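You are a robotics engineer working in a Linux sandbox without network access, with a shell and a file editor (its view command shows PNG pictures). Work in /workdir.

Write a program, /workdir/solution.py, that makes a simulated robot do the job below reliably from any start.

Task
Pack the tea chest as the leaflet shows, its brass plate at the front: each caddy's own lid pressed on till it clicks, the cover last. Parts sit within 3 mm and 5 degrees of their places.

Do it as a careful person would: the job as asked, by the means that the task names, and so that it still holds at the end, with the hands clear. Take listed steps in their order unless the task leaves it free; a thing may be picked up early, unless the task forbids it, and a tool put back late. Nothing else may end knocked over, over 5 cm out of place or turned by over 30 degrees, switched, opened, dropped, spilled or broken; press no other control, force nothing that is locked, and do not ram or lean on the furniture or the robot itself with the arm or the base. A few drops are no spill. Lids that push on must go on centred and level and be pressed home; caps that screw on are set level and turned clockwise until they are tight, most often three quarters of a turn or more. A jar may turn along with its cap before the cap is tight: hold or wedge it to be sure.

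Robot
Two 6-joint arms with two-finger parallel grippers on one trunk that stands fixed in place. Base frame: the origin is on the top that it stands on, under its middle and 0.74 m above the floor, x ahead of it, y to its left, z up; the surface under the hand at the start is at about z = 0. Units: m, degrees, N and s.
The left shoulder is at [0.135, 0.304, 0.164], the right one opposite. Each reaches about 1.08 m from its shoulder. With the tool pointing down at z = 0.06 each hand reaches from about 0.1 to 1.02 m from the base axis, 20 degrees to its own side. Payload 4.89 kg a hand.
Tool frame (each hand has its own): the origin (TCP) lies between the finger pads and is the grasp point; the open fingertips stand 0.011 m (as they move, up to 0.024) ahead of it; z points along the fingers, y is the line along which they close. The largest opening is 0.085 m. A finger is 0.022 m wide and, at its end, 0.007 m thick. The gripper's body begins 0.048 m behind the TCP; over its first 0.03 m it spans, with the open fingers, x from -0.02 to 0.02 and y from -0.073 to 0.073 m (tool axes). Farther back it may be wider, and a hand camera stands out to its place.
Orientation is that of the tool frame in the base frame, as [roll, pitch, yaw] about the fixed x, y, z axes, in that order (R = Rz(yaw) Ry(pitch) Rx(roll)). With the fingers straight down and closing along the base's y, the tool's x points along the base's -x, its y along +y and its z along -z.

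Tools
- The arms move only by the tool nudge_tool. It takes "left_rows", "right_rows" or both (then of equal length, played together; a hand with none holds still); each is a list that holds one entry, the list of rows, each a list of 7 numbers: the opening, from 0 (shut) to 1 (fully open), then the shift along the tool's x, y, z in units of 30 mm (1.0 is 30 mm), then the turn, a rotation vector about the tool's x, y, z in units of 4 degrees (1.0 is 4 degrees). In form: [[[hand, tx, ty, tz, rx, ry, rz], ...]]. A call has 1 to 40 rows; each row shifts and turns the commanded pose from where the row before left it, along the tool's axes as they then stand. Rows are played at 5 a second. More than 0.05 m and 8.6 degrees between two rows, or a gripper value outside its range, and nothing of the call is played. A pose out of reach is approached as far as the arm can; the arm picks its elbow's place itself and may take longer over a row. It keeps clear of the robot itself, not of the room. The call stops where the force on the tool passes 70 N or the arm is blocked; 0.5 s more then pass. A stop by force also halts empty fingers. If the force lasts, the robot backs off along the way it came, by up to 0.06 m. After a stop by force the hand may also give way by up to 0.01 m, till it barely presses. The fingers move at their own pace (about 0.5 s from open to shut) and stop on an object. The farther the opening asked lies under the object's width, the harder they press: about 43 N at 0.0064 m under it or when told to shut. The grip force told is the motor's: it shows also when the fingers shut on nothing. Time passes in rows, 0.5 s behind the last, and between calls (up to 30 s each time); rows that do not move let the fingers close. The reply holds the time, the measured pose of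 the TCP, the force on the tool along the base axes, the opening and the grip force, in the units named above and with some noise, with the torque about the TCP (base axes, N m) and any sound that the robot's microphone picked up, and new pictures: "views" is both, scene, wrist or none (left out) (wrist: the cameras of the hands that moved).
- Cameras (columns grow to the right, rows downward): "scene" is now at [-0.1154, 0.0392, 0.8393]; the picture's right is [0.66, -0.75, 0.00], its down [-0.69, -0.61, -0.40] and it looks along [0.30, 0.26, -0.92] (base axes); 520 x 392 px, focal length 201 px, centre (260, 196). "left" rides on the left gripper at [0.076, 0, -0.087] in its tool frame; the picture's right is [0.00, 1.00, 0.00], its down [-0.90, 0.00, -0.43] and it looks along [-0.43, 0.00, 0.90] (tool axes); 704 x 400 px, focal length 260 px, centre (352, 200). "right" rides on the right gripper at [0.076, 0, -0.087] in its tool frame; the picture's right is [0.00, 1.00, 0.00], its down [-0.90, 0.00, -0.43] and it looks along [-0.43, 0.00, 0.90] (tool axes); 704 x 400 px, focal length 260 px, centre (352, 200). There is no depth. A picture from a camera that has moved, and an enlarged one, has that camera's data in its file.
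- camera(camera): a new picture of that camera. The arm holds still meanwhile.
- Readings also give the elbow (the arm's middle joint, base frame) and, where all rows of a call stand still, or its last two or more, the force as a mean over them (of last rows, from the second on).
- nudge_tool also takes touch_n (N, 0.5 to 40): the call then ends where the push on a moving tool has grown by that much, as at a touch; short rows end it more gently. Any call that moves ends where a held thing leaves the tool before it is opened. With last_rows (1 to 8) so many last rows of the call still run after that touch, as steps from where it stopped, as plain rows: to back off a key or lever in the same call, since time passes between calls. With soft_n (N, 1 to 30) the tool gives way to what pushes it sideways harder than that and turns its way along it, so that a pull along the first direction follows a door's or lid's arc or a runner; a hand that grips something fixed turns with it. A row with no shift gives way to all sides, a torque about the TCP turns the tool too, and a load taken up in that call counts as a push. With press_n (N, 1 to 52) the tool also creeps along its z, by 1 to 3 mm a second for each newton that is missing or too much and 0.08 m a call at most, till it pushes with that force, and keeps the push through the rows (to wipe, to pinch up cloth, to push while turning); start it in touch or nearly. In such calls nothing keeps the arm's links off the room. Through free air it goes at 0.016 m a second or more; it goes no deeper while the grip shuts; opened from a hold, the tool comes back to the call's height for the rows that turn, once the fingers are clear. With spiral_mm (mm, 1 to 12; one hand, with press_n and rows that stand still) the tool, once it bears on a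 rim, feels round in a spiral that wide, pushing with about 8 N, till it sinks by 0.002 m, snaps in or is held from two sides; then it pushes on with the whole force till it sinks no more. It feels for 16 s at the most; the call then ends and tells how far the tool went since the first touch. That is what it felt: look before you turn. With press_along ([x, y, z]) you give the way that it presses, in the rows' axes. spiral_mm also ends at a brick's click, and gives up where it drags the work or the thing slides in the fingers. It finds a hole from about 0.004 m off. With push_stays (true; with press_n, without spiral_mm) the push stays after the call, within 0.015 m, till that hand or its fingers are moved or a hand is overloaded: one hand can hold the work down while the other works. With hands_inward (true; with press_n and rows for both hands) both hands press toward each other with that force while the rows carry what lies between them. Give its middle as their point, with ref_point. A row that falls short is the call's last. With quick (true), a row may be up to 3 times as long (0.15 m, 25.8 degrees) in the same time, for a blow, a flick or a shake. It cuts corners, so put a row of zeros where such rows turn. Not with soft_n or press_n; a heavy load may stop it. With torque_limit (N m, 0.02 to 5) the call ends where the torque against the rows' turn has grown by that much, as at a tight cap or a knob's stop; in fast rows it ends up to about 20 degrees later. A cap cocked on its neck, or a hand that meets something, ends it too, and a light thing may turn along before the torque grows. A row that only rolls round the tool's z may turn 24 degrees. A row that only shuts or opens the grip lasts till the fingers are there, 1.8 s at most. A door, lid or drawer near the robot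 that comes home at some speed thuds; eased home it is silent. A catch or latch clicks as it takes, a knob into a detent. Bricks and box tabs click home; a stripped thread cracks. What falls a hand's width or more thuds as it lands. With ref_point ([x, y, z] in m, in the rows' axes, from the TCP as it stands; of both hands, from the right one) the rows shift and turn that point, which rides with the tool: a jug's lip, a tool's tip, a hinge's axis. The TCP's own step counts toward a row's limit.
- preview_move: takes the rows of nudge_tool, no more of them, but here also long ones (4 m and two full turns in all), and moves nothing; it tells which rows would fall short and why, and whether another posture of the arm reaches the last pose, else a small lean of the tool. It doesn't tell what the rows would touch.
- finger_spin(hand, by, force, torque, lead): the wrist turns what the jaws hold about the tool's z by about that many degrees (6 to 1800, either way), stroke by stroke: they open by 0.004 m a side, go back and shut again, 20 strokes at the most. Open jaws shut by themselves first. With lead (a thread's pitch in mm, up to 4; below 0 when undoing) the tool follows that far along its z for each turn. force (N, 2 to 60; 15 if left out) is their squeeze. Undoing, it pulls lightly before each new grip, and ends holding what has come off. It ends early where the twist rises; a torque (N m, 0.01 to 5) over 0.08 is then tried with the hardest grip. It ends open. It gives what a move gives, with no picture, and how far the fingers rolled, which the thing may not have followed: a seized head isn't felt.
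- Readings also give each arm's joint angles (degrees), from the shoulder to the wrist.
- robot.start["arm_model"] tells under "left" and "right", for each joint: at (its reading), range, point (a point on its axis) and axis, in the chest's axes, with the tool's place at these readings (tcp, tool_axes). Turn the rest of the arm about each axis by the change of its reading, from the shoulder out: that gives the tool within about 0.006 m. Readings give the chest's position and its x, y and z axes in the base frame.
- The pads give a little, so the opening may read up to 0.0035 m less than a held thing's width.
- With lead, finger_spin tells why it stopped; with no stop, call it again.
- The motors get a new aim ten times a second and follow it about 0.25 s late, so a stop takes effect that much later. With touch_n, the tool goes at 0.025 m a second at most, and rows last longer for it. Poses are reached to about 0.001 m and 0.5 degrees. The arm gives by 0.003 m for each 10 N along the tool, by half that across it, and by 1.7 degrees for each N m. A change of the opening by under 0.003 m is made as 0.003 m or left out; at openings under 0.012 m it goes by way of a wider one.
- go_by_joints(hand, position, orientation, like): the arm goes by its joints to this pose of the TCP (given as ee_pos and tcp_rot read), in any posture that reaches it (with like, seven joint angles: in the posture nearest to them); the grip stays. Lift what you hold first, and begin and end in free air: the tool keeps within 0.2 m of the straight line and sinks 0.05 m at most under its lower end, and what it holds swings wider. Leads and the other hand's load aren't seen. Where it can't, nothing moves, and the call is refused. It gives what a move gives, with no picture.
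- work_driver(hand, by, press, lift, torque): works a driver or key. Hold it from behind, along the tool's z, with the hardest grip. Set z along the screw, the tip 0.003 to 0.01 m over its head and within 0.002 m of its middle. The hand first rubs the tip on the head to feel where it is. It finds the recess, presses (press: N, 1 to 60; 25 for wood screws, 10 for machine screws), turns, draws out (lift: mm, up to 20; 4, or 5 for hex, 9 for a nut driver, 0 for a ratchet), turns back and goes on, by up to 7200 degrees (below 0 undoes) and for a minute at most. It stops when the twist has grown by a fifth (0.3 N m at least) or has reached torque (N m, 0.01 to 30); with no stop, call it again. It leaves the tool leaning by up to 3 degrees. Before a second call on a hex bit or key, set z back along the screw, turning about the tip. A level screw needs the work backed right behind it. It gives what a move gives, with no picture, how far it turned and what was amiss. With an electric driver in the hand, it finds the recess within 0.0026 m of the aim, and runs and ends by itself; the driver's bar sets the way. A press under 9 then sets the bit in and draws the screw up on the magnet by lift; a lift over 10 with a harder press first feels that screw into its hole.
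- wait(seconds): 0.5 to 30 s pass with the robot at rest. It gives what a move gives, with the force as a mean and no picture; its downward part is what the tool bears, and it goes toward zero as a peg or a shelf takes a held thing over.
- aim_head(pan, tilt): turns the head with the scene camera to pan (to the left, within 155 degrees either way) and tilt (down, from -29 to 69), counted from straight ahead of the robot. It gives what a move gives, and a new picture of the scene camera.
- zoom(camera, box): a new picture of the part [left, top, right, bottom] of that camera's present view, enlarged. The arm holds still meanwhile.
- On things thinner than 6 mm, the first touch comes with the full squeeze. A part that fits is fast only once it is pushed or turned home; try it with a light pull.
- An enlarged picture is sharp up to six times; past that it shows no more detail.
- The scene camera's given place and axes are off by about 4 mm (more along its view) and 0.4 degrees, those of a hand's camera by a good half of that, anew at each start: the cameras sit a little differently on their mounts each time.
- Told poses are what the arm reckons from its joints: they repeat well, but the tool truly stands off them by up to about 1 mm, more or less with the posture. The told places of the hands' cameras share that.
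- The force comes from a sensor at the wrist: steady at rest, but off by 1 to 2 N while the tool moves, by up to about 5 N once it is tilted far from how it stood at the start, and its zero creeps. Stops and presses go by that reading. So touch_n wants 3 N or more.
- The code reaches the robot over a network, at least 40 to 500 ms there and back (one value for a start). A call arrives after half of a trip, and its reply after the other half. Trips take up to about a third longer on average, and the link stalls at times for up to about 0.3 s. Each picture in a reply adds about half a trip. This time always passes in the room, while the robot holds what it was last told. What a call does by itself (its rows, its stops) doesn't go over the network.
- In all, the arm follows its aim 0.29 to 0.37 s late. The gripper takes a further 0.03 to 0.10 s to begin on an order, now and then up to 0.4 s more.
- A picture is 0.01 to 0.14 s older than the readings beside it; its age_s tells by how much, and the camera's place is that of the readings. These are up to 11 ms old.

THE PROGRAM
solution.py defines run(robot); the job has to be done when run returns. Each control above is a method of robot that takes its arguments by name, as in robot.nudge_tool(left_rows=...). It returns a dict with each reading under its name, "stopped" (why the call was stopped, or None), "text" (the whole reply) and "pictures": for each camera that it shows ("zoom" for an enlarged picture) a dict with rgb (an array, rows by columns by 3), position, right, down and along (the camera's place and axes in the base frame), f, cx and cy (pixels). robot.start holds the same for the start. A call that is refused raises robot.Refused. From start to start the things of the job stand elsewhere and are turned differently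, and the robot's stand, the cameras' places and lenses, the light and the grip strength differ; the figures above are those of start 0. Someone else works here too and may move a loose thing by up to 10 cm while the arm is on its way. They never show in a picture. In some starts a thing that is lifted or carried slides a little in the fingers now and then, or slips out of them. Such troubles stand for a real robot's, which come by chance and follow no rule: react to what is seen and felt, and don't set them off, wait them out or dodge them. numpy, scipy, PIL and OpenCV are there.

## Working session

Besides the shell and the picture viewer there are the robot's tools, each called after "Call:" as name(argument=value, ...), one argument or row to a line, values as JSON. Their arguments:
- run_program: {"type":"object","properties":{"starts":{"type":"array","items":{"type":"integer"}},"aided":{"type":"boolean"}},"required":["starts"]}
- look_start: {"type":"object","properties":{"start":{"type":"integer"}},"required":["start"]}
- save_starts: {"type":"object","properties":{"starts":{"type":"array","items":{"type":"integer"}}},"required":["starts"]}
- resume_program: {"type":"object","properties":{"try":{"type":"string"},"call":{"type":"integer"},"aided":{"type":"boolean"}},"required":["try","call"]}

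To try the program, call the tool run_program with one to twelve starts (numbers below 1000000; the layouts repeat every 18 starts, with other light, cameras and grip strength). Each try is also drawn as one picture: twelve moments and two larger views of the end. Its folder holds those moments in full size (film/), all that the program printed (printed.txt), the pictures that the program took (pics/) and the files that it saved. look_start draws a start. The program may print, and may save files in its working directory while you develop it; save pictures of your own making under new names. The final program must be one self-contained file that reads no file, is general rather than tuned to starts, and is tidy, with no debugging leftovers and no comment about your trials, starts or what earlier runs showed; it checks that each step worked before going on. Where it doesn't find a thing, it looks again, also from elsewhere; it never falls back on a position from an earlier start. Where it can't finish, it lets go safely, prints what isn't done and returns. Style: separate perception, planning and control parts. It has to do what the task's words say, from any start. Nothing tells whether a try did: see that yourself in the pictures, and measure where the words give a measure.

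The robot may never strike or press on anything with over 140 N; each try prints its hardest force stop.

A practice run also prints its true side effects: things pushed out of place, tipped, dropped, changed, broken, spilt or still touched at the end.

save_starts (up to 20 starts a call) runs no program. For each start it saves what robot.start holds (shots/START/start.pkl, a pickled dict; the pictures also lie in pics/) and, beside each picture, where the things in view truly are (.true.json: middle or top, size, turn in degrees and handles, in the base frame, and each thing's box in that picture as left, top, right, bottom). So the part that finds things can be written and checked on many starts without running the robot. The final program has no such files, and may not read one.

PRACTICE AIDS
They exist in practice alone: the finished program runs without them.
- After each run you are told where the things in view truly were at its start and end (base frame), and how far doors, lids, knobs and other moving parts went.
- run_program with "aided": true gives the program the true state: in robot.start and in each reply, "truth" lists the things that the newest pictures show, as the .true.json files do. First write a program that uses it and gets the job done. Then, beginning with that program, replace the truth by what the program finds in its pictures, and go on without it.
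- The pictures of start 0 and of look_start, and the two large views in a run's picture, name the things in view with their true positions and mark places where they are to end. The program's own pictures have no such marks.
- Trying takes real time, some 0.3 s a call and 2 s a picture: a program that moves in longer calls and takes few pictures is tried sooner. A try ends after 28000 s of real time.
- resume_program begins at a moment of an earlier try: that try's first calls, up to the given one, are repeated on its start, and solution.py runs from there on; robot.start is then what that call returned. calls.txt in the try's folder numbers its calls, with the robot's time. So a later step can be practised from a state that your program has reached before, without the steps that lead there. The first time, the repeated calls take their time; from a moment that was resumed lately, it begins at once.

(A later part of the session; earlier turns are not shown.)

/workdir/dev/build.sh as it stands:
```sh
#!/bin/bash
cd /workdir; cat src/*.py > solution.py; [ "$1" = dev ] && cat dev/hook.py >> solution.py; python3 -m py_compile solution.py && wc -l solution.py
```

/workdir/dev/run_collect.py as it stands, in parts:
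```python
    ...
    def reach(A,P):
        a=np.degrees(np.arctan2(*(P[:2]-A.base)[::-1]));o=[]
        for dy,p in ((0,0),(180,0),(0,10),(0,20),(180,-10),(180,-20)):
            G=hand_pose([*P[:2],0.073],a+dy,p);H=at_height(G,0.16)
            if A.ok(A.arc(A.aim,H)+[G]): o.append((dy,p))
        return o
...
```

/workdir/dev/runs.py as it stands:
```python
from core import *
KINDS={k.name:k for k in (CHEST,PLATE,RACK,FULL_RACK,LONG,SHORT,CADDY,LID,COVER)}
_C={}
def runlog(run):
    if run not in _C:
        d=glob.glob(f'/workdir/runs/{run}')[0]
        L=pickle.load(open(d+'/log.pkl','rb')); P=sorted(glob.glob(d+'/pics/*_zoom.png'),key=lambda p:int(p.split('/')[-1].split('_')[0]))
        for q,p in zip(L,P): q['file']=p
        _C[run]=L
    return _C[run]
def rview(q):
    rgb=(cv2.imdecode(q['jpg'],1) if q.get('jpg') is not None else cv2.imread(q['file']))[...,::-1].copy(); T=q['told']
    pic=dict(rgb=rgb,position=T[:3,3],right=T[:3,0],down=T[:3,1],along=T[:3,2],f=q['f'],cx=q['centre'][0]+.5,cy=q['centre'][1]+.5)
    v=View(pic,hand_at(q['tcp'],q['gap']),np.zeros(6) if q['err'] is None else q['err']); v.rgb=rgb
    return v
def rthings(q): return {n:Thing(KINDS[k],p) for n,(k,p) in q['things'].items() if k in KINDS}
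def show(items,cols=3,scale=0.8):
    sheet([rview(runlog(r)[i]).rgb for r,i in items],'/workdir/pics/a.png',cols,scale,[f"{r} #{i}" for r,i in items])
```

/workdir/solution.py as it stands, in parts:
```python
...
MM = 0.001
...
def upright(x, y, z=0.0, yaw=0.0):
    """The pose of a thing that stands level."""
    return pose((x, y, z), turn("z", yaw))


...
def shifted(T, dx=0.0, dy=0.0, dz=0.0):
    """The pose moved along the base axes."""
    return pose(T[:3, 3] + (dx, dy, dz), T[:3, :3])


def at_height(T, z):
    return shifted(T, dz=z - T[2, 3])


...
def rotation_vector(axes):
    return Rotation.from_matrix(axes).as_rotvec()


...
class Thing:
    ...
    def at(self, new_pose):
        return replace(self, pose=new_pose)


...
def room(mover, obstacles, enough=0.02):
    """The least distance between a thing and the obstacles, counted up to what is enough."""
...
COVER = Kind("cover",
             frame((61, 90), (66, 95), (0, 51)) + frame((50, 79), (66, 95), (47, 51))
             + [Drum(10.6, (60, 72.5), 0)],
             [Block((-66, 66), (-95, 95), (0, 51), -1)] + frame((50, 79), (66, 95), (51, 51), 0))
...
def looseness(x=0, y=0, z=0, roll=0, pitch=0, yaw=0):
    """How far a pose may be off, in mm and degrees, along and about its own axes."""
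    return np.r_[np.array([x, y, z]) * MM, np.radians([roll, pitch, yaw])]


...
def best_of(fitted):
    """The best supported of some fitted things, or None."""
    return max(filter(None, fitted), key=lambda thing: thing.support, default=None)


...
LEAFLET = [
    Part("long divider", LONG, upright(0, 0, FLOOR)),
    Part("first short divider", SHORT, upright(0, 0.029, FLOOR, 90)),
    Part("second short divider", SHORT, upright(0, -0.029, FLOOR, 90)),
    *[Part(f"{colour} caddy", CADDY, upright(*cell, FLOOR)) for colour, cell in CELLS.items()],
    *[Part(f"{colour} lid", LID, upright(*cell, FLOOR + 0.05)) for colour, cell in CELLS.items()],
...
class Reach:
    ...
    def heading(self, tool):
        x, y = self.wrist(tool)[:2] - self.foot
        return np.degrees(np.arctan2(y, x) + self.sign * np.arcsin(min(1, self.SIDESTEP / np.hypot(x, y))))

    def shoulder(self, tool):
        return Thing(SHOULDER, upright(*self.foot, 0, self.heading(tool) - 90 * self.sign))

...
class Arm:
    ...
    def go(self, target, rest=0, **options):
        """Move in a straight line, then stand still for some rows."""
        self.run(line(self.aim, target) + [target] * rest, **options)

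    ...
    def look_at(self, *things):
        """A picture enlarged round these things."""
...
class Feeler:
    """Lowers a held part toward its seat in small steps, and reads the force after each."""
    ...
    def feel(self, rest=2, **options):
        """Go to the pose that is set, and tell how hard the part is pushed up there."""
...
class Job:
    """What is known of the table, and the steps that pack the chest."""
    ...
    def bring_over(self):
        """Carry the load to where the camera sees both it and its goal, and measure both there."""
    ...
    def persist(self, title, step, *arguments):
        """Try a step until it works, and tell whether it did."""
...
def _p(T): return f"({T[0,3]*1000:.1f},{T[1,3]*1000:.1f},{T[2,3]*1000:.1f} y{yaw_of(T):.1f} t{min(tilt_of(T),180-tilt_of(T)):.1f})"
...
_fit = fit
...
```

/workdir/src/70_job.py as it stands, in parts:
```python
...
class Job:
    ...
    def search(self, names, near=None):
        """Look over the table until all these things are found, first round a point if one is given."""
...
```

Call:
run_program(
  starts=[79,76],
)

```text
start 79: the program ran to its end; ended at 211 s after 132 calls; force stops 0; side effects: chest cover is still touched; picture: runs/044_start79/film.png
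truly, at the start (base frame, m): long divider middle [0.287, 0.67, 0.026], turned -90.0 degrees; short divider middle [0.247, 0.67, 0.026], turned -90.0 degrees; short divider middle [0.207, 0.67, 0.026], turned -90.0 degrees; green tea caddy middle [0.302, 0.204, 0.03], turned -95.0 degrees; red tea caddy middle [0.091, 0.168, 0.03], turned -69.0 degrees; yellow tea caddy middle [0.298, 0.285, 0.03], turned -81.0 degrees; blue tea caddy middle [0.156, 0.3, 0.03], turned -79.0 degrees; white tea caddy middle [0.266, 0.124, 0.03], turned -54.0 degrees; black tea caddy middle [0.188, 0.172, 0.03], turned -88.0 degrees; chest cover middle [0.385, 0.643, 0.037], turned -90.0 degrees; green caddy lid middle [0.442, 0.133, 0.008], turned -92.0 degrees; red caddy lid middle [0.375, 0.285, 0.008], turned -8.0 degrees; yellow caddy lid middle [0.408, 0.355, 0.008], turned 92.0 degrees; blue caddy lid middle [0.392, 0.203, 0.008], turned -90.0 degrees; white caddy lid middle [0.448, 0.271, 0.008], turned -96.0 degrees; black caddy lid middle [0.405, 0.43, 0.008], turned -111.0 degrees
truly, at the end (base frame, m): long divider middle [0.287, 0.67, 0.026], turned -90.0 degrees; short divider middle [0.247, 0.67, 0.026], turned -90.0 degrees; short divider middle [0.207, 0.67, 0.026], turned -90.0 degrees; green tea caddy middle [0.302, 0.204, 0.03], turned -95.0 degrees; yellow tea caddy middle [0.298, 0.285, 0.03], turned -81.0 degrees; blue tea caddy middle [0.156, 0.3, 0.03], turned -79.0 degrees; white tea caddy middle [0.266, 0.124, 0.03], turned -54.0 degrees; black tea caddy middle [0.188, 0.172, 0.03], turned -88.0 degrees; chest cover middle [0.287, 0.438, 0.122], turned -84.0 degrees; green caddy lid middle [0.442, 0.133, 0.008], turned -92.0 degrees; red caddy lid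 middle [0.375, 0.285, 0.008], turned -8.0 degrees; yellow caddy lid middle [0.408, 0.355, 0.008], turned 92.0 degrees; blue caddy lid middle [0.392, 0.203, 0.008], turned -90.0 degrees; white caddy lid middle [0.448, 0.271, 0.008], turned -96.0 degrees; black caddy lid middle [0.405, 0.43, 0.008], turned -111.0 degrees; tea chest middle [0.287, 0.435, 0.021], turned -90.0 degrees
x 0 [-0.1  0.7  7.3] [0.1 0.3 3.1] [ 10.   5. -10.]
x -0.75 [-0.3  0.6  7.4] [-0.4 -0.   2.3] [17.  3. -2.]
x 0.75 [0.7 0.  7.2] [-0.3 -0.2  1.3] [-3.  1.  4.]
x -1.5 [-1.   0.3  7.5] [-0.3  0.   2.4] [-20.  -6.  -9.]
x 1.5 [1.3 0.5 7.4] [-0.3  0.1  2.2] [11. -1.  4.]
x -2.25 [-2.2  0.5  7.5] [-0.2  0.2  2. ] [-17.   8.  -9.]
x 2.25 [ 2.  -0.2  7.3] [-0.3  0.1  1.6] [ 1. 10. -2.]
x -3 [-3.2 -0.2  7.2] [-0.1  0.   1.7] [-16.   4.  -6.]
x 3 [3.5 0.2 7.2] [-0.4 -0.   1.6] [-19.   4.  -6.]
y 0 [0.5 0.6 7.5] [0.1 0.1 1.2] [-12.   5.  -1.]
y -0.75 [-0.1 -0.5  7.4] [-0.1  0.   2.1] [11.  1. -5.]
y 0.75 [0.3 0.6 7.2] [-0.3  0.   1.1] [10. -9. -2.]
y -1.5 [ 0.5 -1.   7.5] [-0.4  0.2  0.7] [8. 3. 4.]
y 1.5 [0.8 1.8 7.2] [-0.1  0.   0.6] [-4.  2.  0.]
y -2.25 [ 0.2 -1.9  7.2] [-0.2  0.2  1.3] [ 2.  8. -1.]
y 2.25 [-0.3  2.9  7.2] [-0.2 -0.2  0.7] [10. -4.  0.]
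y -3 [ 0.3 -2.5  7.3] [-0.1  0.3  0.7] [-4. -1.  0.]
y 3 [0.3 3.6 7.3] [-0.3  0.   1.2] [-20.  -4.  -1.]
0 done real 177 cpu 13 sim 210 calls 132 pics 18

start 76: the program ran to its end; ended at 145 s after 123 calls; force stops 0; side effects: chest cover is still touched; picture: runs/044_start76/film.png
truly, at the start (base frame, m): long divider middle [0.287, 0.22, 0.026], turned -90.0 degrees; short divider middle [0.247, 0.22, 0.026], turned -90.0 degrees; short divider middle [0.207, 0.22, 0.026], turned -90.0 degrees; green tea caddy middle [0.285, -0.24, 0.03], turned -86.0 degrees; yellow tea caddy middle [0.285, -0.168, 0.03], turned -99.0 degrees; blue tea caddy middle [0.135, -0.069, 0.03], turned -78.0 degrees; white tea caddy middle [0.273, -0.34, 0.03], turned -104.0 degrees; black tea caddy middle [0.2, -0.18, 0.03], turned -121.0 degrees; chest cover middle [0.4, 0.222, 0.037], turned -92.0 degrees; green caddy lid middle [0.456, -0.308, 0.008], turned -89.0 degrees; red caddy lid middle [0.366, -0.166, 0.008], turned -91.0 degrees; yellow caddy lid middle [0.436, -0.112, 0.008], turned -81.0 degrees; blue caddy lid middle [0.373, -0.271, 0.008], turned -87.0 degrees; white caddy lid middle [0.435, -0.183, 0.008], turned -99.0 degrees; black caddy lid middle [0.413, -0.015, 0.008], turned -71.0 degrees; leaflet middle [0.593, -0.465, 0.133], turned -90.0 degrees
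truly, at the end (base frame, m): long divider middle [0.287, 0.22, 0.026], turned -90.0 degrees; short divider middle [0.247, 0.22, 0.026], turned -90.0 degrees; short divider middle [0.207, 0.22, 0.026], turned -90.0 degrees; green tea caddy middle [0.285, -0.24, 0.03], turned -86.0 degrees; red tea caddy middle [0.141, -0.29, 0.03], turned -101.0 degrees; yellow tea caddy middle [0.285, -0.168, 0.03], turned -99.0 degrees; blue tea caddy middle [0.135, -0.069, 0.03], turned -78.0 degrees; white tea caddy middle [0.273, -0.34, 0.03], turned -104.0 degrees; black tea caddy middle [0.2, -0.18, 0.03], turned -121.0 degrees; chest cover middle [0.287, -0.012, 0.122], turned -90.0 degrees; green caddy lid middle [0.456, -0.308, 0.008], turned -89.0 degrees; red caddy lid middle [0.366, -0.166, 0.008], turned -91.0 degrees; yellow caddy lid middle [0.436, -0.112, 0.008], turned -81.0 degrees; blue caddy lid middle [0.373, -0.271, 0.008], turned -87.0 degrees; white caddy lid middle [0.435, -0.183, 0.008], turned -99.0 degrees; black caddy lid middle [0.413, -0.015, 0.008], turned -71.0 degrees
x 0 [0.1 0.6 6.9] [0.5 0.  0.1] [ 7. 12.  0.]
x -0.75 [-1.1  0.6  7.5] [0.  0.3 0.1] [ 0. -5. -1.]
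x 0.75 [0.9 0.4 6.9] [ 0.1 -0.2  0.3] [ 4. -2.  0.]
x -1.5 [-1.2 -0.4  6.9] [ 0.1 -0.  -0.1] [ 7. -4.  1.]
x 1.5 [1.3 0.3 7. ] [ 0.2 -0.1 -0.3] [6. 1. 0.]
x -2.25 [-1.7  0.4  7.3] [ 0.6 -0.1  0.3] [3. 5. 0.]
x 2.25 [ 2.3 -0.1  7.5] [-0.3 -0.2  0.6] [ 4.  5. -5.]
x -3 [-2.5  0.3  7.5] [0.7 0.7 0.2] [-8.  3.  3.]
x 3 [2.6 0.6 7.5] [-0.4  0.6  0.3] [ 0. 10. -2.]
y 0 [-0.2 -0.2  7.3] [ 0.1 -0.1  0.4] [7. 3. 0.]
y -0.75 [-0.2 -0.1  7.2] [ 0.6 -0.2 -0.2] [9. 3. 0.]
y 0.75 [0.  0.9 7.1] [ 0.6  0.2 -0.1] [1. 7. 0.]
y -1.5 [-0.3 -1.3  7.1] [-0.1  0.4  0.4] [ 0. -3.  0.]
y 1.5 [0.2 1.7 7.5] [ 0.3 -0.   0.5] [6. 2. 0.]
y -2.25 [ 0.  -1.4  7.3] [0.1 0.1 0.4] [1. 2. 1.]
y 2.25 [0.5 2.7 7.1] [ 0.2 -0.3  0.9] [-13.  11.   0.]
y -3 [-0.1 -1.9  7. ] [0.3 0.4 1.1] [32.  2.  0.]
y 3 [0.2 2.7 7.1] [ 0.2 -0.2  0.2] [-5.  3. -1.]
0 done real 132 cpu 13 sim 145 calls 123 pics 17
```

```bash
cd /workdir; cat > dev/hook_cover2.py <<'EOF'

def _pack(job):
    job.persist("stock", job.take_stock)
    job.persist("fetch", job.fetch, LEAFLET[-1])
    job.bring_over()
    move, arm = job.move, job.move.arm
    def tell(what):
        v = arm.look_at(job.things['cover'].at(arm.tool @ move.in_hand))
        t = job.things['cover'].at(arm.tool @ move.in_hand)
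        h = best_of(_fit([v], t.at(t.pose @ upright(0, 0, 0, a)), looseness(2, 1, 1, 1, 1, 1.5), pivot=arm.tool) for a in (-6, -3, 0, 3, 6))
        q = [q for q in _S['truth'] if q['name'] == 'chest cover'][0]
        d = inv(t.pose) @ h.pose
        print(what, q['yaw'], q['tilt'], f"fit {h.support:.2f}", d[:3, 3] * 1000, np.degrees(rotation_vector(d[:3, :3])), arm.gap)
    tell('measured')
    robot = arm.robot; robot.wait(seconds=15); tell('waited')
    goal = job.goal()
    arm.go(at_height(goal @ inv(move.in_hand), arm.aim[2, 3]))
    f = Feeler(arm, COVER, move.in_hand, goal); f.height = 0.016; f.feel(rest=6); f.unloaded = f.force; M0 = arm.torque
    tell('low')
    for k in range(8):
        f.height = 0.013 + 0.005 * (k % 2); f.feel(rest=0)
    tell('jiggled')
    for d in (0, -2, 2, 0, 0):
        f.aside = np.array([d * MM, 0])
        f.height = 0.013; f.feel(rest=0); f.height = 0.0065; f.feel(rest=4)
        s = f"peck {d} {f.force} {np.round((arm.torque - M0) * 100)}"
        f.height = 0.016; f.feel(rest=2); tell(s)
Job.pack = _pack
EOF
dev/build.sh dev; cat dev/hook_cover2.py >> solution.py
```

```text
2636 solution.py
```

Call:
run_program(
  starts=[79,76],
  aided=true,
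)

```text
start 79: the program ran to its end; ended at 297 s after 160 calls; force stops 0; side effects: chest cover is still touched; picture: runs/045_start79/film.png
truly, at the start (base frame, m): long divider middle [0.287, 0.67, 0.026], turned -90.0 degrees; short divider middle [0.247, 0.67, 0.026], turned -90.0 degrees; short divider middle [0.207, 0.67, 0.026], turned -90.0 degrees; green tea caddy middle [0.302, 0.204, 0.03], turned -95.0 degrees; red tea caddy middle [0.091, 0.168, 0.03], turned -69.0 degrees; yellow tea caddy middle [0.298, 0.285, 0.03], turned -81.0 degrees; blue tea caddy middle [0.156, 0.3, 0.03], turned -79.0 degrees; white tea caddy middle [0.266, 0.124, 0.03], turned -54.0 degrees; black tea caddy middle [0.188, 0.172, 0.03], turned -88.0 degrees; chest cover middle [0.385, 0.643, 0.037], turned -90.0 degrees; green caddy lid middle [0.442, 0.133, 0.008], turned -92.0 degrees; red caddy lid middle [0.375, 0.285, 0.008], turned -8.0 degrees; yellow caddy lid middle [0.408, 0.355, 0.008], turned 92.0 degrees; blue caddy lid middle [0.392, 0.203, 0.008], turned -90.0 degrees; white caddy lid middle [0.448, 0.271, 0.008], turned -96.0 degrees; black caddy lid middle [0.405, 0.43, 0.008], turned -111.0 degrees
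truly, at the end (base frame, m): long divider middle [0.287, 0.67, 0.026], turned -90.0 degrees; short divider middle [0.247, 0.67, 0.026], turned -90.0 degrees; short divider middle [0.207, 0.67, 0.026], turned -90.0 degrees; green tea caddy middle [0.302, 0.204, 0.03], turned -95.0 degrees; yellow tea caddy middle [0.298, 0.285, 0.03], turned -81.0 degrees; blue tea caddy middle [0.156, 0.3, 0.03], turned -79.0 degrees; white tea caddy middle [0.266, 0.124, 0.03], turned -54.0 degrees; black tea caddy middle [0.188, 0.172, 0.03], turned -88.0 degrees; chest cover middle [0.287, 0.435, 0.087], turned -85.0 degrees; green caddy lid middle [0.442, 0.133, 0.008], turned -92.0 degrees; red caddy lid middle [0.375, 0.285, 0.008], turned -8.0 degrees; yellow caddy lid middle [0.408, 0.355, 0.008], turned 92.0 degrees; blue caddy lid middle [0.392, 0.203, 0.008], turned -90.0 degrees; white caddy lid middle [0.448, 0.271, 0.008], turned -96.0 degrees; black caddy lid middle [0.405, 0.43, 0.008], turned -111.0 degrees; tea chest middle [0.286, 0.435, 0.021], turned -90.0 degrees
fetch: the cover was not where it had been
measured -90.0 0 fit 0.78 [ 0.  -0.1  0.1] [ 0.1 -0.2 -0. ] 0.022
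waited -90.0 0 fit 0.78 [ 0.  -0.1  0.1] [ 0.  -0.2 -0. ] 0.022
low -85.0 0 fit 0.85 [-1.2 -0.1 -0.1] [0.1 0.4 4.3] 0.0216
jiggled -85.0 0 fit 0.85 [-1.3 -0.3  0.2] [0.1 0.4 4.4] 0.0216
peck 0 [ 0.1 -0.1  3.6] [24. -2.  1.] -85.0 0 fit 0.85 [-0.9  0.1  0.2] [0.1 0.1 4.6] 0.0216
peck -2 [0.4 0.3 1.3] [15. -3. -1.] -85.0 0 fit 0.86 [-1.1  0.   0.2] [0.1 0.1 4.6] 0.0216
peck 2 [0.2 0.3 2.9] [4. 0. 9.] -85.0 0 fit 0.86 [-0.9  0.2  0.2] [0.1 0.1 4.8] 0.0216
peck 0 [ 0.1 -0.2  3.3] [22.  3.  3.] -85.0 0 fit 0.86 [-0.7 -0.  -0.1] [0.1 0.1 5. ] 0.0216
peck 0 [0.3 0.1 2.7] [14.  1. -1.] -85.0 0 fit 0.86 [-0.6 -0.  -0.1] [0.1 0.1 5.1] 0.0216
0 done real 264 cpu 59 sim 296 calls 160 pics 42

start 76: the program ran to its end; ended at 78 s after 63 calls; force stops 0; side effects: none; picture: runs/045_start76/film.png
truly, at the start (base frame, m): long divider middle [0.287, 0.22, 0.026], turned -90.0 degrees; short divider middle [0.247, 0.22, 0.026], turned -90.0 degrees; short divider middle [0.207, 0.22, 0.026], turned -90.0 degrees; green tea caddy middle [0.285, -0.24, 0.03], turned -86.0 degrees; yellow tea caddy middle [0.285, -0.168, 0.03], turned -99.0 degrees; blue tea caddy middle [0.135, -0.069, 0.03], turned -78.0 degrees; white tea caddy middle [0.273, -0.34, 0.03], turned -104.0 degrees; black tea caddy middle [0.2, -0.18, 0.03], turned -121.0 degrees; chest cover middle [0.4, 0.222, 0.037], turned -92.0 degrees; green caddy lid middle [0.456, -0.308, 0.008], turned -89.0 degrees; red caddy lid middle [0.366, -0.166, 0.008], turned -91.0 degrees; yellow caddy lid middle [0.436, -0.112, 0.008], turned -81.0 degrees; blue caddy lid middle [0.373, -0.271, 0.008], turned -87.0 degrees; white caddy lid middle [0.435, -0.183, 0.008], turned -99.0 degrees;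 black caddy lid middle [0.413, -0.015, 0.008], turned -71.0 degrees; leaflet middle [0.593, -0.465, 0.133], turned -90.0 degrees
truly, at the end (base frame, m): long divider middle [0.287, 0.22, 0.026], turned -90.0 degrees; short divider middle [0.247, 0.22, 0.026], turned -90.0 degrees; short divider middle [0.207, 0.22, 0.026], turned -90.0 degrees; green tea caddy middle [0.285, -0.24, 0.03], turned -86.0 degrees; red tea caddy middle [0.141, -0.29, 0.03], turned -101.0 degrees; yellow tea caddy middle [0.285, -0.168, 0.03], turned -99.0 degrees; blue tea caddy middle [0.135, -0.069, 0.03], turned -78.0 degrees; white tea caddy middle [0.273, -0.34, 0.03], turned -104.0 degrees; black tea caddy middle [0.2, -0.18, 0.03], turned -121.0 degrees; chest cover middle [0.406, 0.221, 0.037], turned -95.0 degrees; green caddy lid middle [0.456, -0.308, 0.008], turned -89.0 degrees; red caddy lid middle [0.366, -0.166, 0.008], turned -91.0 degrees; yellow caddy lid middle [0.436, -0.112, 0.008], turned -81.0 degrees; blue caddy lid middle [0.373, -0.271, 0.008], turned -87.0 degrees; white caddy lid middle [0.435, -0.183, 0.008], turned -99.0 degrees; black caddy lid middle [0.413, -0.015, 0.008], turned -71.0 degrees
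ise Setback(f"the {self.side} arm stopped: {stopped}")
<run_path>.Setback: the left arm stopped: stopped in row 2 (left hand): the held thing left the tool; the commanded pose is now the measured one

0 done real 65 cpu 13 sim 78 calls 63 pics 16
```

```bash
cd /workdir; cat > dev/t_slide.py <<'EOF'
import glob,re,collections
import numpy as np
H=collections.defaultdict(list)
for f in sorted(glob.glob('runs/0[2-4]*/log.txt')):
    last=None
    for l in open(f):
        m=re.search(r'fit#(\d+) fit_held (\w+) \S*\s*(\d\.\d+) .*moved\[([^\]]*)\](?: err\[([^\]]*)\] dyaw (\S+) TILT (\S+))?',l)
        if m and m.group(1)!=last:
            last=m.group(1); H[m.group(2)].append((f[5:16],m.group(1),float(m.group(3)),np.array(m.group(4).split(),float),m.group(6) and float(m.group(6)),m.group(7)))
for k,v in H.items():
    print(k,len(v),'with truth',sum(x[4] is not None for x in v))
    if k in('caddy','lid','cover'):
        for x in v:
            if np.abs(x[3]).max()>1.6 or (x[4] is not None and abs(x[4])>3 and k!='lid'): print('   ',*x)
EOF
python3 dev/t_slide.py | cut -c1-120 | head -50; grep -c . runs/045_start79/calls.txt; grep -n "gap\|DROP" runs/045_start79/log.txt | tail -3 | cut -c1-150
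```

```text
long 105 with truth 91
short 203 with truth 176
caddy 178 with truth 101
    021_start6/ 34 0.88 [ 0.3 -1.8  0. ] 66.9 0
    026_start18 70 0.77 [0.1 0.8 0.1] -3.3 2
    034_start36 113 0.93 [-0.   0.5 -0. ] -8.9 0
    034_start46 140 0.89 [-0.   1.2  0. ] -7.0 0
lid 135 with truth 67
    020_start4/ 54 0.83 [-0.1 -1.7 -0.1] None None
    020_start4/ 58 0.94 [-0.  -1.1  1.8] None None
    020_start4/ 62 0.91 [ 0.2 -1.7  1.4] None None
    020_start4/ 70 0.87 [ 0.2 -1.6  1.7] None None
    021_start11 60 0.81 [0.  1.8 0. ] 9.0 0
    021_start8/ 50 0.95 [-0.3  1.7  0. ] -4.2 0
    021_start8/ 55 0.45 [0.5 1.7 0. ] 1.6 16
    021_start8/ 63 0.91 [-0.   1.7 -0. ] -9.2 0
    026_start30 88 0.8 [ 0.7 -2.2  0. ] -15.8 2
    040_start75 56 0.81 [ 0.7  1.7 -0. ] None None
    040_start79 53 0.82 [ 0.3 -1.7  0. ] None None
    040_start82 52 0.74 [1.8 2.2 0. ] None None
    040_start82 73 0.69 [ 3.2  3.7 -0. ] None None
cover 59 with truth 23
    021_start0/ 96 0.23 [-0.2 -0.8 -0. ] -5.2 1
    021_start0/ 100 0.2 [ 0.3 -0.  -0.1] -10.0 0
    021_start0/ 104 0.19 [-0.7  0.1  0.3] -10.1 0
    034_start48 43 0.9 [-0.3 -1.8 -0. ] 0.0 0
160
53:[121 232s]   gap 0.022
```

```bash
cd /workdir; for r in 034_start36:113 034_start46:140 021_start6:34; do d=${r%:*}; n=${r#*:}; echo == $d; a=$(grep -n "fit#$n fit_held" runs/$d/log.txt | head -1 | cut -d: -f1); sed -n "$((a-22)),$((a+25))p" runs/$d/log.txt | grep "caddy\|label" | grep "fit#\|label " | cut -c1-165 | awk '!s[$3$4]++'; done; a=$(grep -n "fit#96 fit_held" runs/021_start0/log.txt | head -1 | cut -d: -f1); sed -n "$((a-50)),$((a))p" runs/021_start0/log.txt | grep -v preview | cut -c1-150 | (head -22; tail -2)
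```

```text
== 034_start36
[514 1280s]   fit#112 refit caddy 0.95 (100.7,232.7,0.0 y-0.0 t0.0) moved[1.4 0.7 0. ] err[-0.3 -0.3  0.3] dyaw -9.0 TILT 0 blue
[522 1290s]   fit#113 fit_held caddy 0.93 (405.1,47.0,99.2 y0.1 t0.2) moved[-0.   0.5 -0. ] err[-0.9  0.1 -0.6] dyaw -8.9 TILT 0 blue
== 034_start46
[583 1241s]   fit#139 refit caddy 0.93 (281.7,-159.9,0.0 y-0.0 t0.0) moved[-0.   0.3  0. ] err[1.7 2.1 0.3] dyaw -7.0 TILT 0 yellow
[591 1249s]   fit#140 fit_held caddy 0.89 (194.6,-151.3,98.9 y0.0 t0.0) moved[-0.   1.2  0. ] err[1.6 1.7 0.1] dyaw -7.0 TILT 0 yellow
== 021_start6
[169 268s]   fit#30 refit caddy 0.92 (66.8,-198.6,0.0 y-0.0 t0.0) moved[0.3 0.1 0. ] err[-0.2 -1.6  0.3] dyaw -73.0 TILT 0 red
[169 268s] read_label  red caddy
[169 268s]   label False err[-0.2 -1.6  0.3] dyaw -73.0 TILT 0 red
[172 276s]   fit#31 refit caddy 0.91 (66.8,-198.8,0.0 y-0.0 t0.0) moved[ 0.1 -0.2  0. ] err[-0.2 -1.8  0.3] dyaw -73.0 TILT 0 red
[181 288s]   fit#33 refit caddy 0.90 (66.6,-198.6,0.0 y140.4 t0.0) moved[-0.2  0.3  0. ] err[-0.4 -1.6  0.2] dyaw 67.4 TILT 0 red
[188 300s]   fit#34 fit_held caddy 0.88 (190.7,-58.9,100.3 y29.9 t0.2) moved[ 0.3 -1.8  0. ] err[-0.2 -1.9  0.6] dyaw 66.9 TILT 0 red
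[199 315s]   fit#35 refit caddy 0.94 (161.1,-39.4,0.0 y30.0 t0.0) moved[1.1 0.6 0. ] err[ 0.1 -1.4  0.3] dyaw 67.0 TILT 0 red
[199 315s]   label True err[ 0.1 -1.4  0.3] dyaw 0.3 TILT 0 red
[202 319s]   fit#36 refit caddy 0.95 (161.1,-39.7,0.0 y-36.7 t0.0) moved[-0.1 -0.3  0. ] err[ 0.1 -1.7  0.3] dyaw 0.3 TILT 0 red
[209 329s]   fit#37 fit_held caddy 0.88 (340.9,8.9,99.6 y0.6 t0.0) moved[ 0.3 -1.1  0. ] err[-0.1 -1.1 -0.2] dyaw 0.6 TILT 0 red
[614 1022s]   fit#92 refit lid 0.82 (208.9,327.3,57.8 y45.1 t0.0) moved[-0.1 -0.   0. ] err[ 0.9 -0.7 -0.9] dyaw -6.9 TILT 0 black
[614 1022s]   => offset_from_seat 1.2
[614 1022s] install cover
[614 1022s] examine cover
[620 1038s]  picture#93 left (323.8,667.0,169.5 y-0.0 t0.3) f516
[620 1038s]   fit#93 refit cover 0.85 (339.0,667.5,0.0 y-5.9 t0.0) moved[-2.6 -0.1 -0. ] err[ 0.  -0.5 -0.8] dyaw 0.1 TILT 0 chest
[620 1038s] plan cover 
[621 1038s]   -> left pick (346.6,664.7,83.0 y-20.9 t20.0) drop (246.8,382.9,116.9 y-14.9 t20.0) w 0.022
[621 1038s] grasp cover left  chest
[623 1042s]  picture#94 left (346.1,664.5,112.1 y-20.8 t20.1) f346
[623 1042s]   fit#94 refit cover 0.86 (338.9,667.6,0.0 y-5.9 t0.0) moved[-0.1  0.1  0. ] err[-0.1 -0.4 -0.8] dyaw 0.1 TILT 0 chest
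[625 1047s]       at (346.2,664.7,82.9 y-20.8 t20.1) aim [346.5 664.7  83. ] F [-0.7  0.9 -0.6] M [-11.  -5.   5.] 6
[626 1048s]   gap 0.0219
[626 1048s] bring_over cover 
[630 1053s]  picture#95 left (280.5,373.4,182.5 y-15.1 t19.9) f294
[630 1053s]   fit#95 fit_held cover 0.61 (272.5,374.6,99.5 y-1.6 t0.6) moved[-0.6 -0.5  0.2] err[ 0.5 -1.   0.8] dyaw 0.4 TILT 1 chest
[630 1053s]   fit#95 fit_held cover 0.82 (272.4,375.6,97.8 y-1.7 t0.8) moved[-0.9  0.7 -1.6] err[ 0.2  0.1 -1. ] dyaw 0.3 TILT 1 chest
[630 1053s]   fit#95 refit chest 0.70 (237.4,384.8,-0.0 y-0.0 t0.0) moved[-1.5 -0.2  0.2] 
[630 1053s] set_down  
[632 1058s]       at (245.0,382.1,131.7 y-13.5 t20.4) aim [246.2 381.8 131.6] F [-0.3  0.7 -2.8] M [-7. -7.  5.]
[633 1059s]       at (245.6,382.1,126.5 y-13.5 t20.5) aim [246.2 381.8 125.3] F [0.4 1.8 0.8] M [-33.  11.   1.]
[634 1061s]       at (245.5,382.7,126.5 y-13.5 t20.5) aim [246.2 382.9 125.3] F [-0.7 -1.3  3.5] M [-22.   3.   7.]
```

```bash
cd /workdir; ls runs/045_start79/film | tr '\n' ' '; python3 -c "
import sys; sys.path.insert(0,'dev')
from runs import *
L=runlog('045_start79'); n=len(L)
show([('045_start79',i) for i in (n-8,n-7)],2,0.9)
from PIL import Image
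a=Image.open('pics/a.png'); f=Image.open('runs/045_start79/film.png'); print(f.size)
w,h=f.size; f=f.crop((0,int(h*0.6),w,h)); f=f.resize((a.size[0],int(f.size[1]*a.size[0]/w)))
o=Image.new('RGB',(a.size[0],a.size[1]+f.size[1])); o.paste(a,(0,0)); o.paste(f,(0,a.size[1])); o.save('pics/a.png')"
```

```text
00_0s.png 01_23s.png 02_41s.png 03_65s.png 04_86s.png 05_105s.png 06_122s.png 07_149s.png 08_175s.png 09_220s.png 10_268s.png 11_297s.png (1280, 1000)
```

View /workdir/pics/a.png

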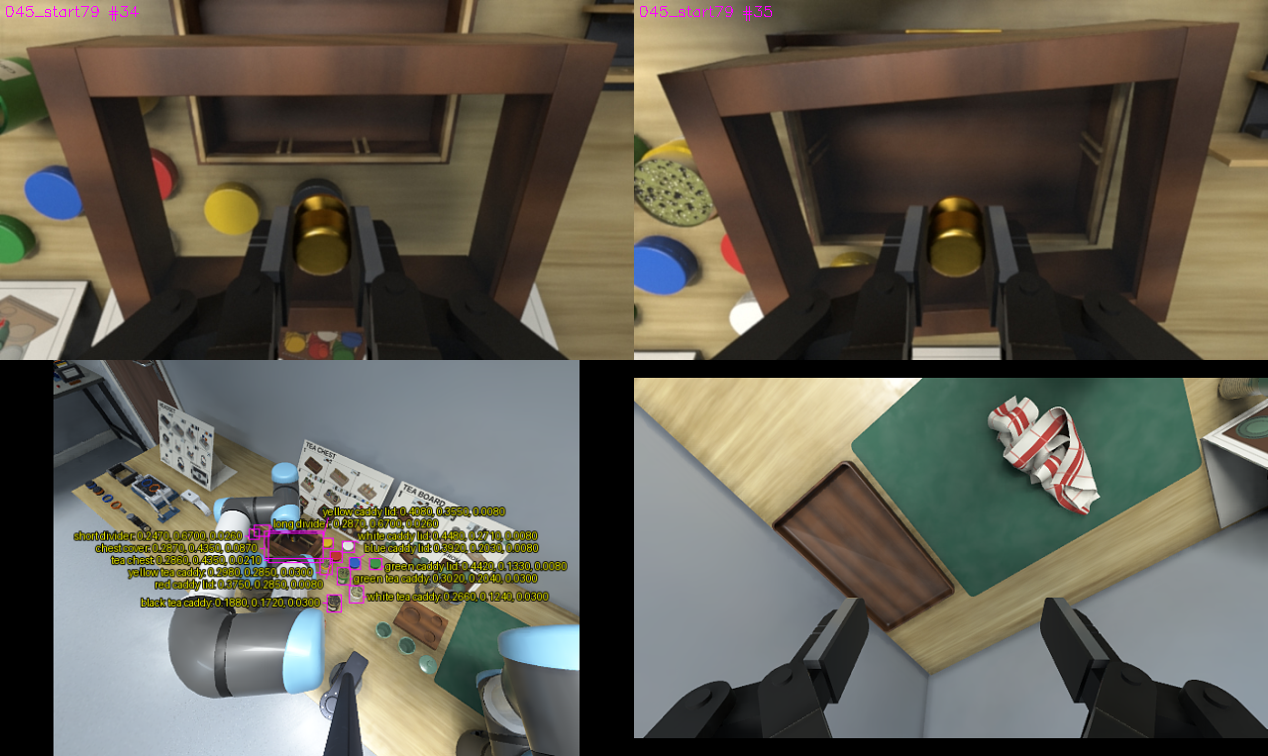

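```bash
cd /workdir; cat > dev/hook_cover2.py <<'EOF'

def _pack(job):
    job.persist("stock", job.take_stock)
    job.persist("fetch", job.fetch, LEAFLET[-1])
    job.bring_over()
    move, arm = job.move, job.move.arm
    def tell(what):
        v = arm.look_at(job.things['cover'].at(arm.tool @ move.in_hand))
        t = job.things['cover'].at(arm.tool @ move.in_hand)
        h = best_of(_fit([v], t.at(t.pose @ upright(0, 0, 0, a)), looseness(2, 1, 1, 1, 1, 1.5), pivot=arm.tool) for a in (-3, 0, 3, 6))
        d = inv(t.pose) @ h.pose
        print(what, arm.force, np.round(arm.torque * 100), d[:3, 3] * 1000, np.degrees(rotation_vector(d[:3, :3]))[2].round(1), round(room(t, [arm.reach.shoulder(arm.tool)], .1) * 1000))
    tell('measured')
    a = arm.aim; b = at_height(job.goal() @ inv(move.in_hand), a[2, 3])
    for s in (.25, .5, .75, 1):
        arm.go(shifted(b, *(1 - s) * (a - b)[:3, 3]), rest=3); tell(_p(arm.tool))
    for k in range(1, 6):
        arm.go(shifted(b, dz=-0.01 * k), rest=3); tell(_p(arm.tool))
    print(arm.robot.wait(seconds=.5)['left_joint angles'], arm.reach.heading(arm.tool))
    arm.robot.aim_head(pan=45, tilt=62); arm.robot.zoom(camera='scene', box=[150, 110, 330, 246])
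Job.pack = _pack
EOF
dev/build.sh dev; cat dev/hook_cover2.py >> solution.py
```

```text
2636 solution.py
```

Call:
run_program(
  starts=[79],
)

```text
start 79: the program ran to its end; ended at 225 s after 125 calls; force stops 0; side effects: chest cover is still touched; picture: runs/046_start79/film.png
truly, at the start (base frame, m): long divider middle [0.287, 0.67, 0.026], turned -90.0 degrees; short divider middle [0.247, 0.67, 0.026], turned -90.0 degrees; short divider middle [0.207, 0.67, 0.026], turned -90.0 degrees; green tea caddy middle [0.302, 0.204, 0.03], turned -95.0 degrees; red tea caddy middle [0.091, 0.168, 0.03], turned -69.0 degrees; yellow tea caddy middle [0.298, 0.285, 0.03], turned -81.0 degrees; blue tea caddy middle [0.156, 0.3, 0.03], turned -79.0 degrees; white tea caddy middle [0.266, 0.124, 0.03], turned -54.0 degrees; black tea caddy middle [0.188, 0.172, 0.03], turned -88.0 degrees; chest cover middle [0.385, 0.643, 0.037], turned -90.0 degrees; green caddy lid middle [0.442, 0.133, 0.008], turned -92.0 degrees; red caddy lid middle [0.375, 0.285, 0.008], turned -8.0 degrees; yellow caddy lid middle [0.408, 0.355, 0.008], turned 92.0 degrees; blue caddy lid middle [0.392, 0.203, 0.008], turned -90.0 degrees; white caddy lid middle [0.448, 0.271, 0.008], turned -96.0 degrees; black caddy lid middle [0.405, 0.43, 0.008], turned -111.0 degrees
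truly, at the end (base frame, m): long divider middle [0.287, 0.67, 0.026], turned -90.0 degrees; short divider middle [0.247, 0.67, 0.026], turned -90.0 degrees; short divider middle [0.207, 0.67, 0.026], turned -90.0 degrees; green tea caddy middle [0.302, 0.204, 0.03], turned -95.0 degrees; yellow tea caddy middle [0.298, 0.285, 0.03], turned -81.0 degrees; blue tea caddy middle [0.156, 0.3, 0.03], turned -79.0 degrees; white tea caddy middle [0.266, 0.124, 0.03], turned -54.0 degrees; black tea caddy middle [0.188, 0.172, 0.03], turned -88.0 degrees; chest cover middle [0.287, 0.435, 0.087], turned -85.0 degrees; green caddy lid middle [0.442, 0.133, 0.008], turned -92.0 degrees; red caddy lid middle [0.375, 0.285, 0.008], turned -8.0 degrees; yellow caddy lid middle [0.408, 0.355, 0.008], turned 92.0 degrees; blue caddy lid middle [0.392, 0.203, 0.008], turned -90.0 degrees; white caddy lid middle [0.448, 0.271, 0.008], turned -96.0 degrees; black caddy lid middle [0.405, 0.43, 0.008], turned -111.0 degrees; tea chest middle [0.287, 0.435, 0.021], turned -90.0 degrees
fetch: the fingers did not close on it
measured [ 0.2  0.3 -1.6] [-5.  3.  2.] [-0.1 -0.   0.5] 0.0 61
(312.4,434.0,180.8 y-0.1 t0.1) [-0.1 -0.1 -1.8] [3. 2. 1.] [-0.3 -0.3  0.3] 0.0 50
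(303.2,434.6,180.6 y-0.1 t0.1) [-0.2  0.  -1.9] [-2. -1. -1.] [-0.5 -0.6  0.2] 0.0 38
(294.5,434.1,180.3 y-0.1 t0.1) [-0.2  0.1 -1.7] [ 0. -2.  1.] [-0.5 -0.4  0.4] 0.0 27
(286.2,434.6,180.7 y-0.3 t0.0) [ 1.3  0.8 -1.9] [ 3. -4.  9.] [ 1.  -0.1  0.3] 4.7 15
(284.9,434.7,170.9 y-0.4 t0.1) [ 0.1  0.3 -1.8] [-1. -4.  2.] [ 1.6 -0.2  0.3] 5.1 14
(285.0,434.6,161.1 y-0.4 t0.1) [ 0.   0.2 -1.6] [-4.  2.  1.] [ 1.3 -0.1  0.1] 5.1 14
(284.8,434.7,150.3 y-0.4 t0.1) [ 0.  -0.1 -1.7] [6. 0. 0.] [ 1.5 -0.   0.6] 5.1 14
(284.7,434.8,140.9 y-0.4 t0.1) [-0.3  0.  -1.8] [ 2. -7.  0.] [1.6 0.  0.4] 5.1 14
(285.1,434.9,131.2 y-0.4 t0.1) [-0.1  0.2 -1.8] [-2. -2.  2.] [ 1.2 -0.3  0.5] 5.1 14
[-40.2, -44.8, 0.0, 148.4, 103.6, 90.0, -40.6] 37.967388510206234
0 done real 194 cpu 52 sim 224 calls 125 pics 37
```

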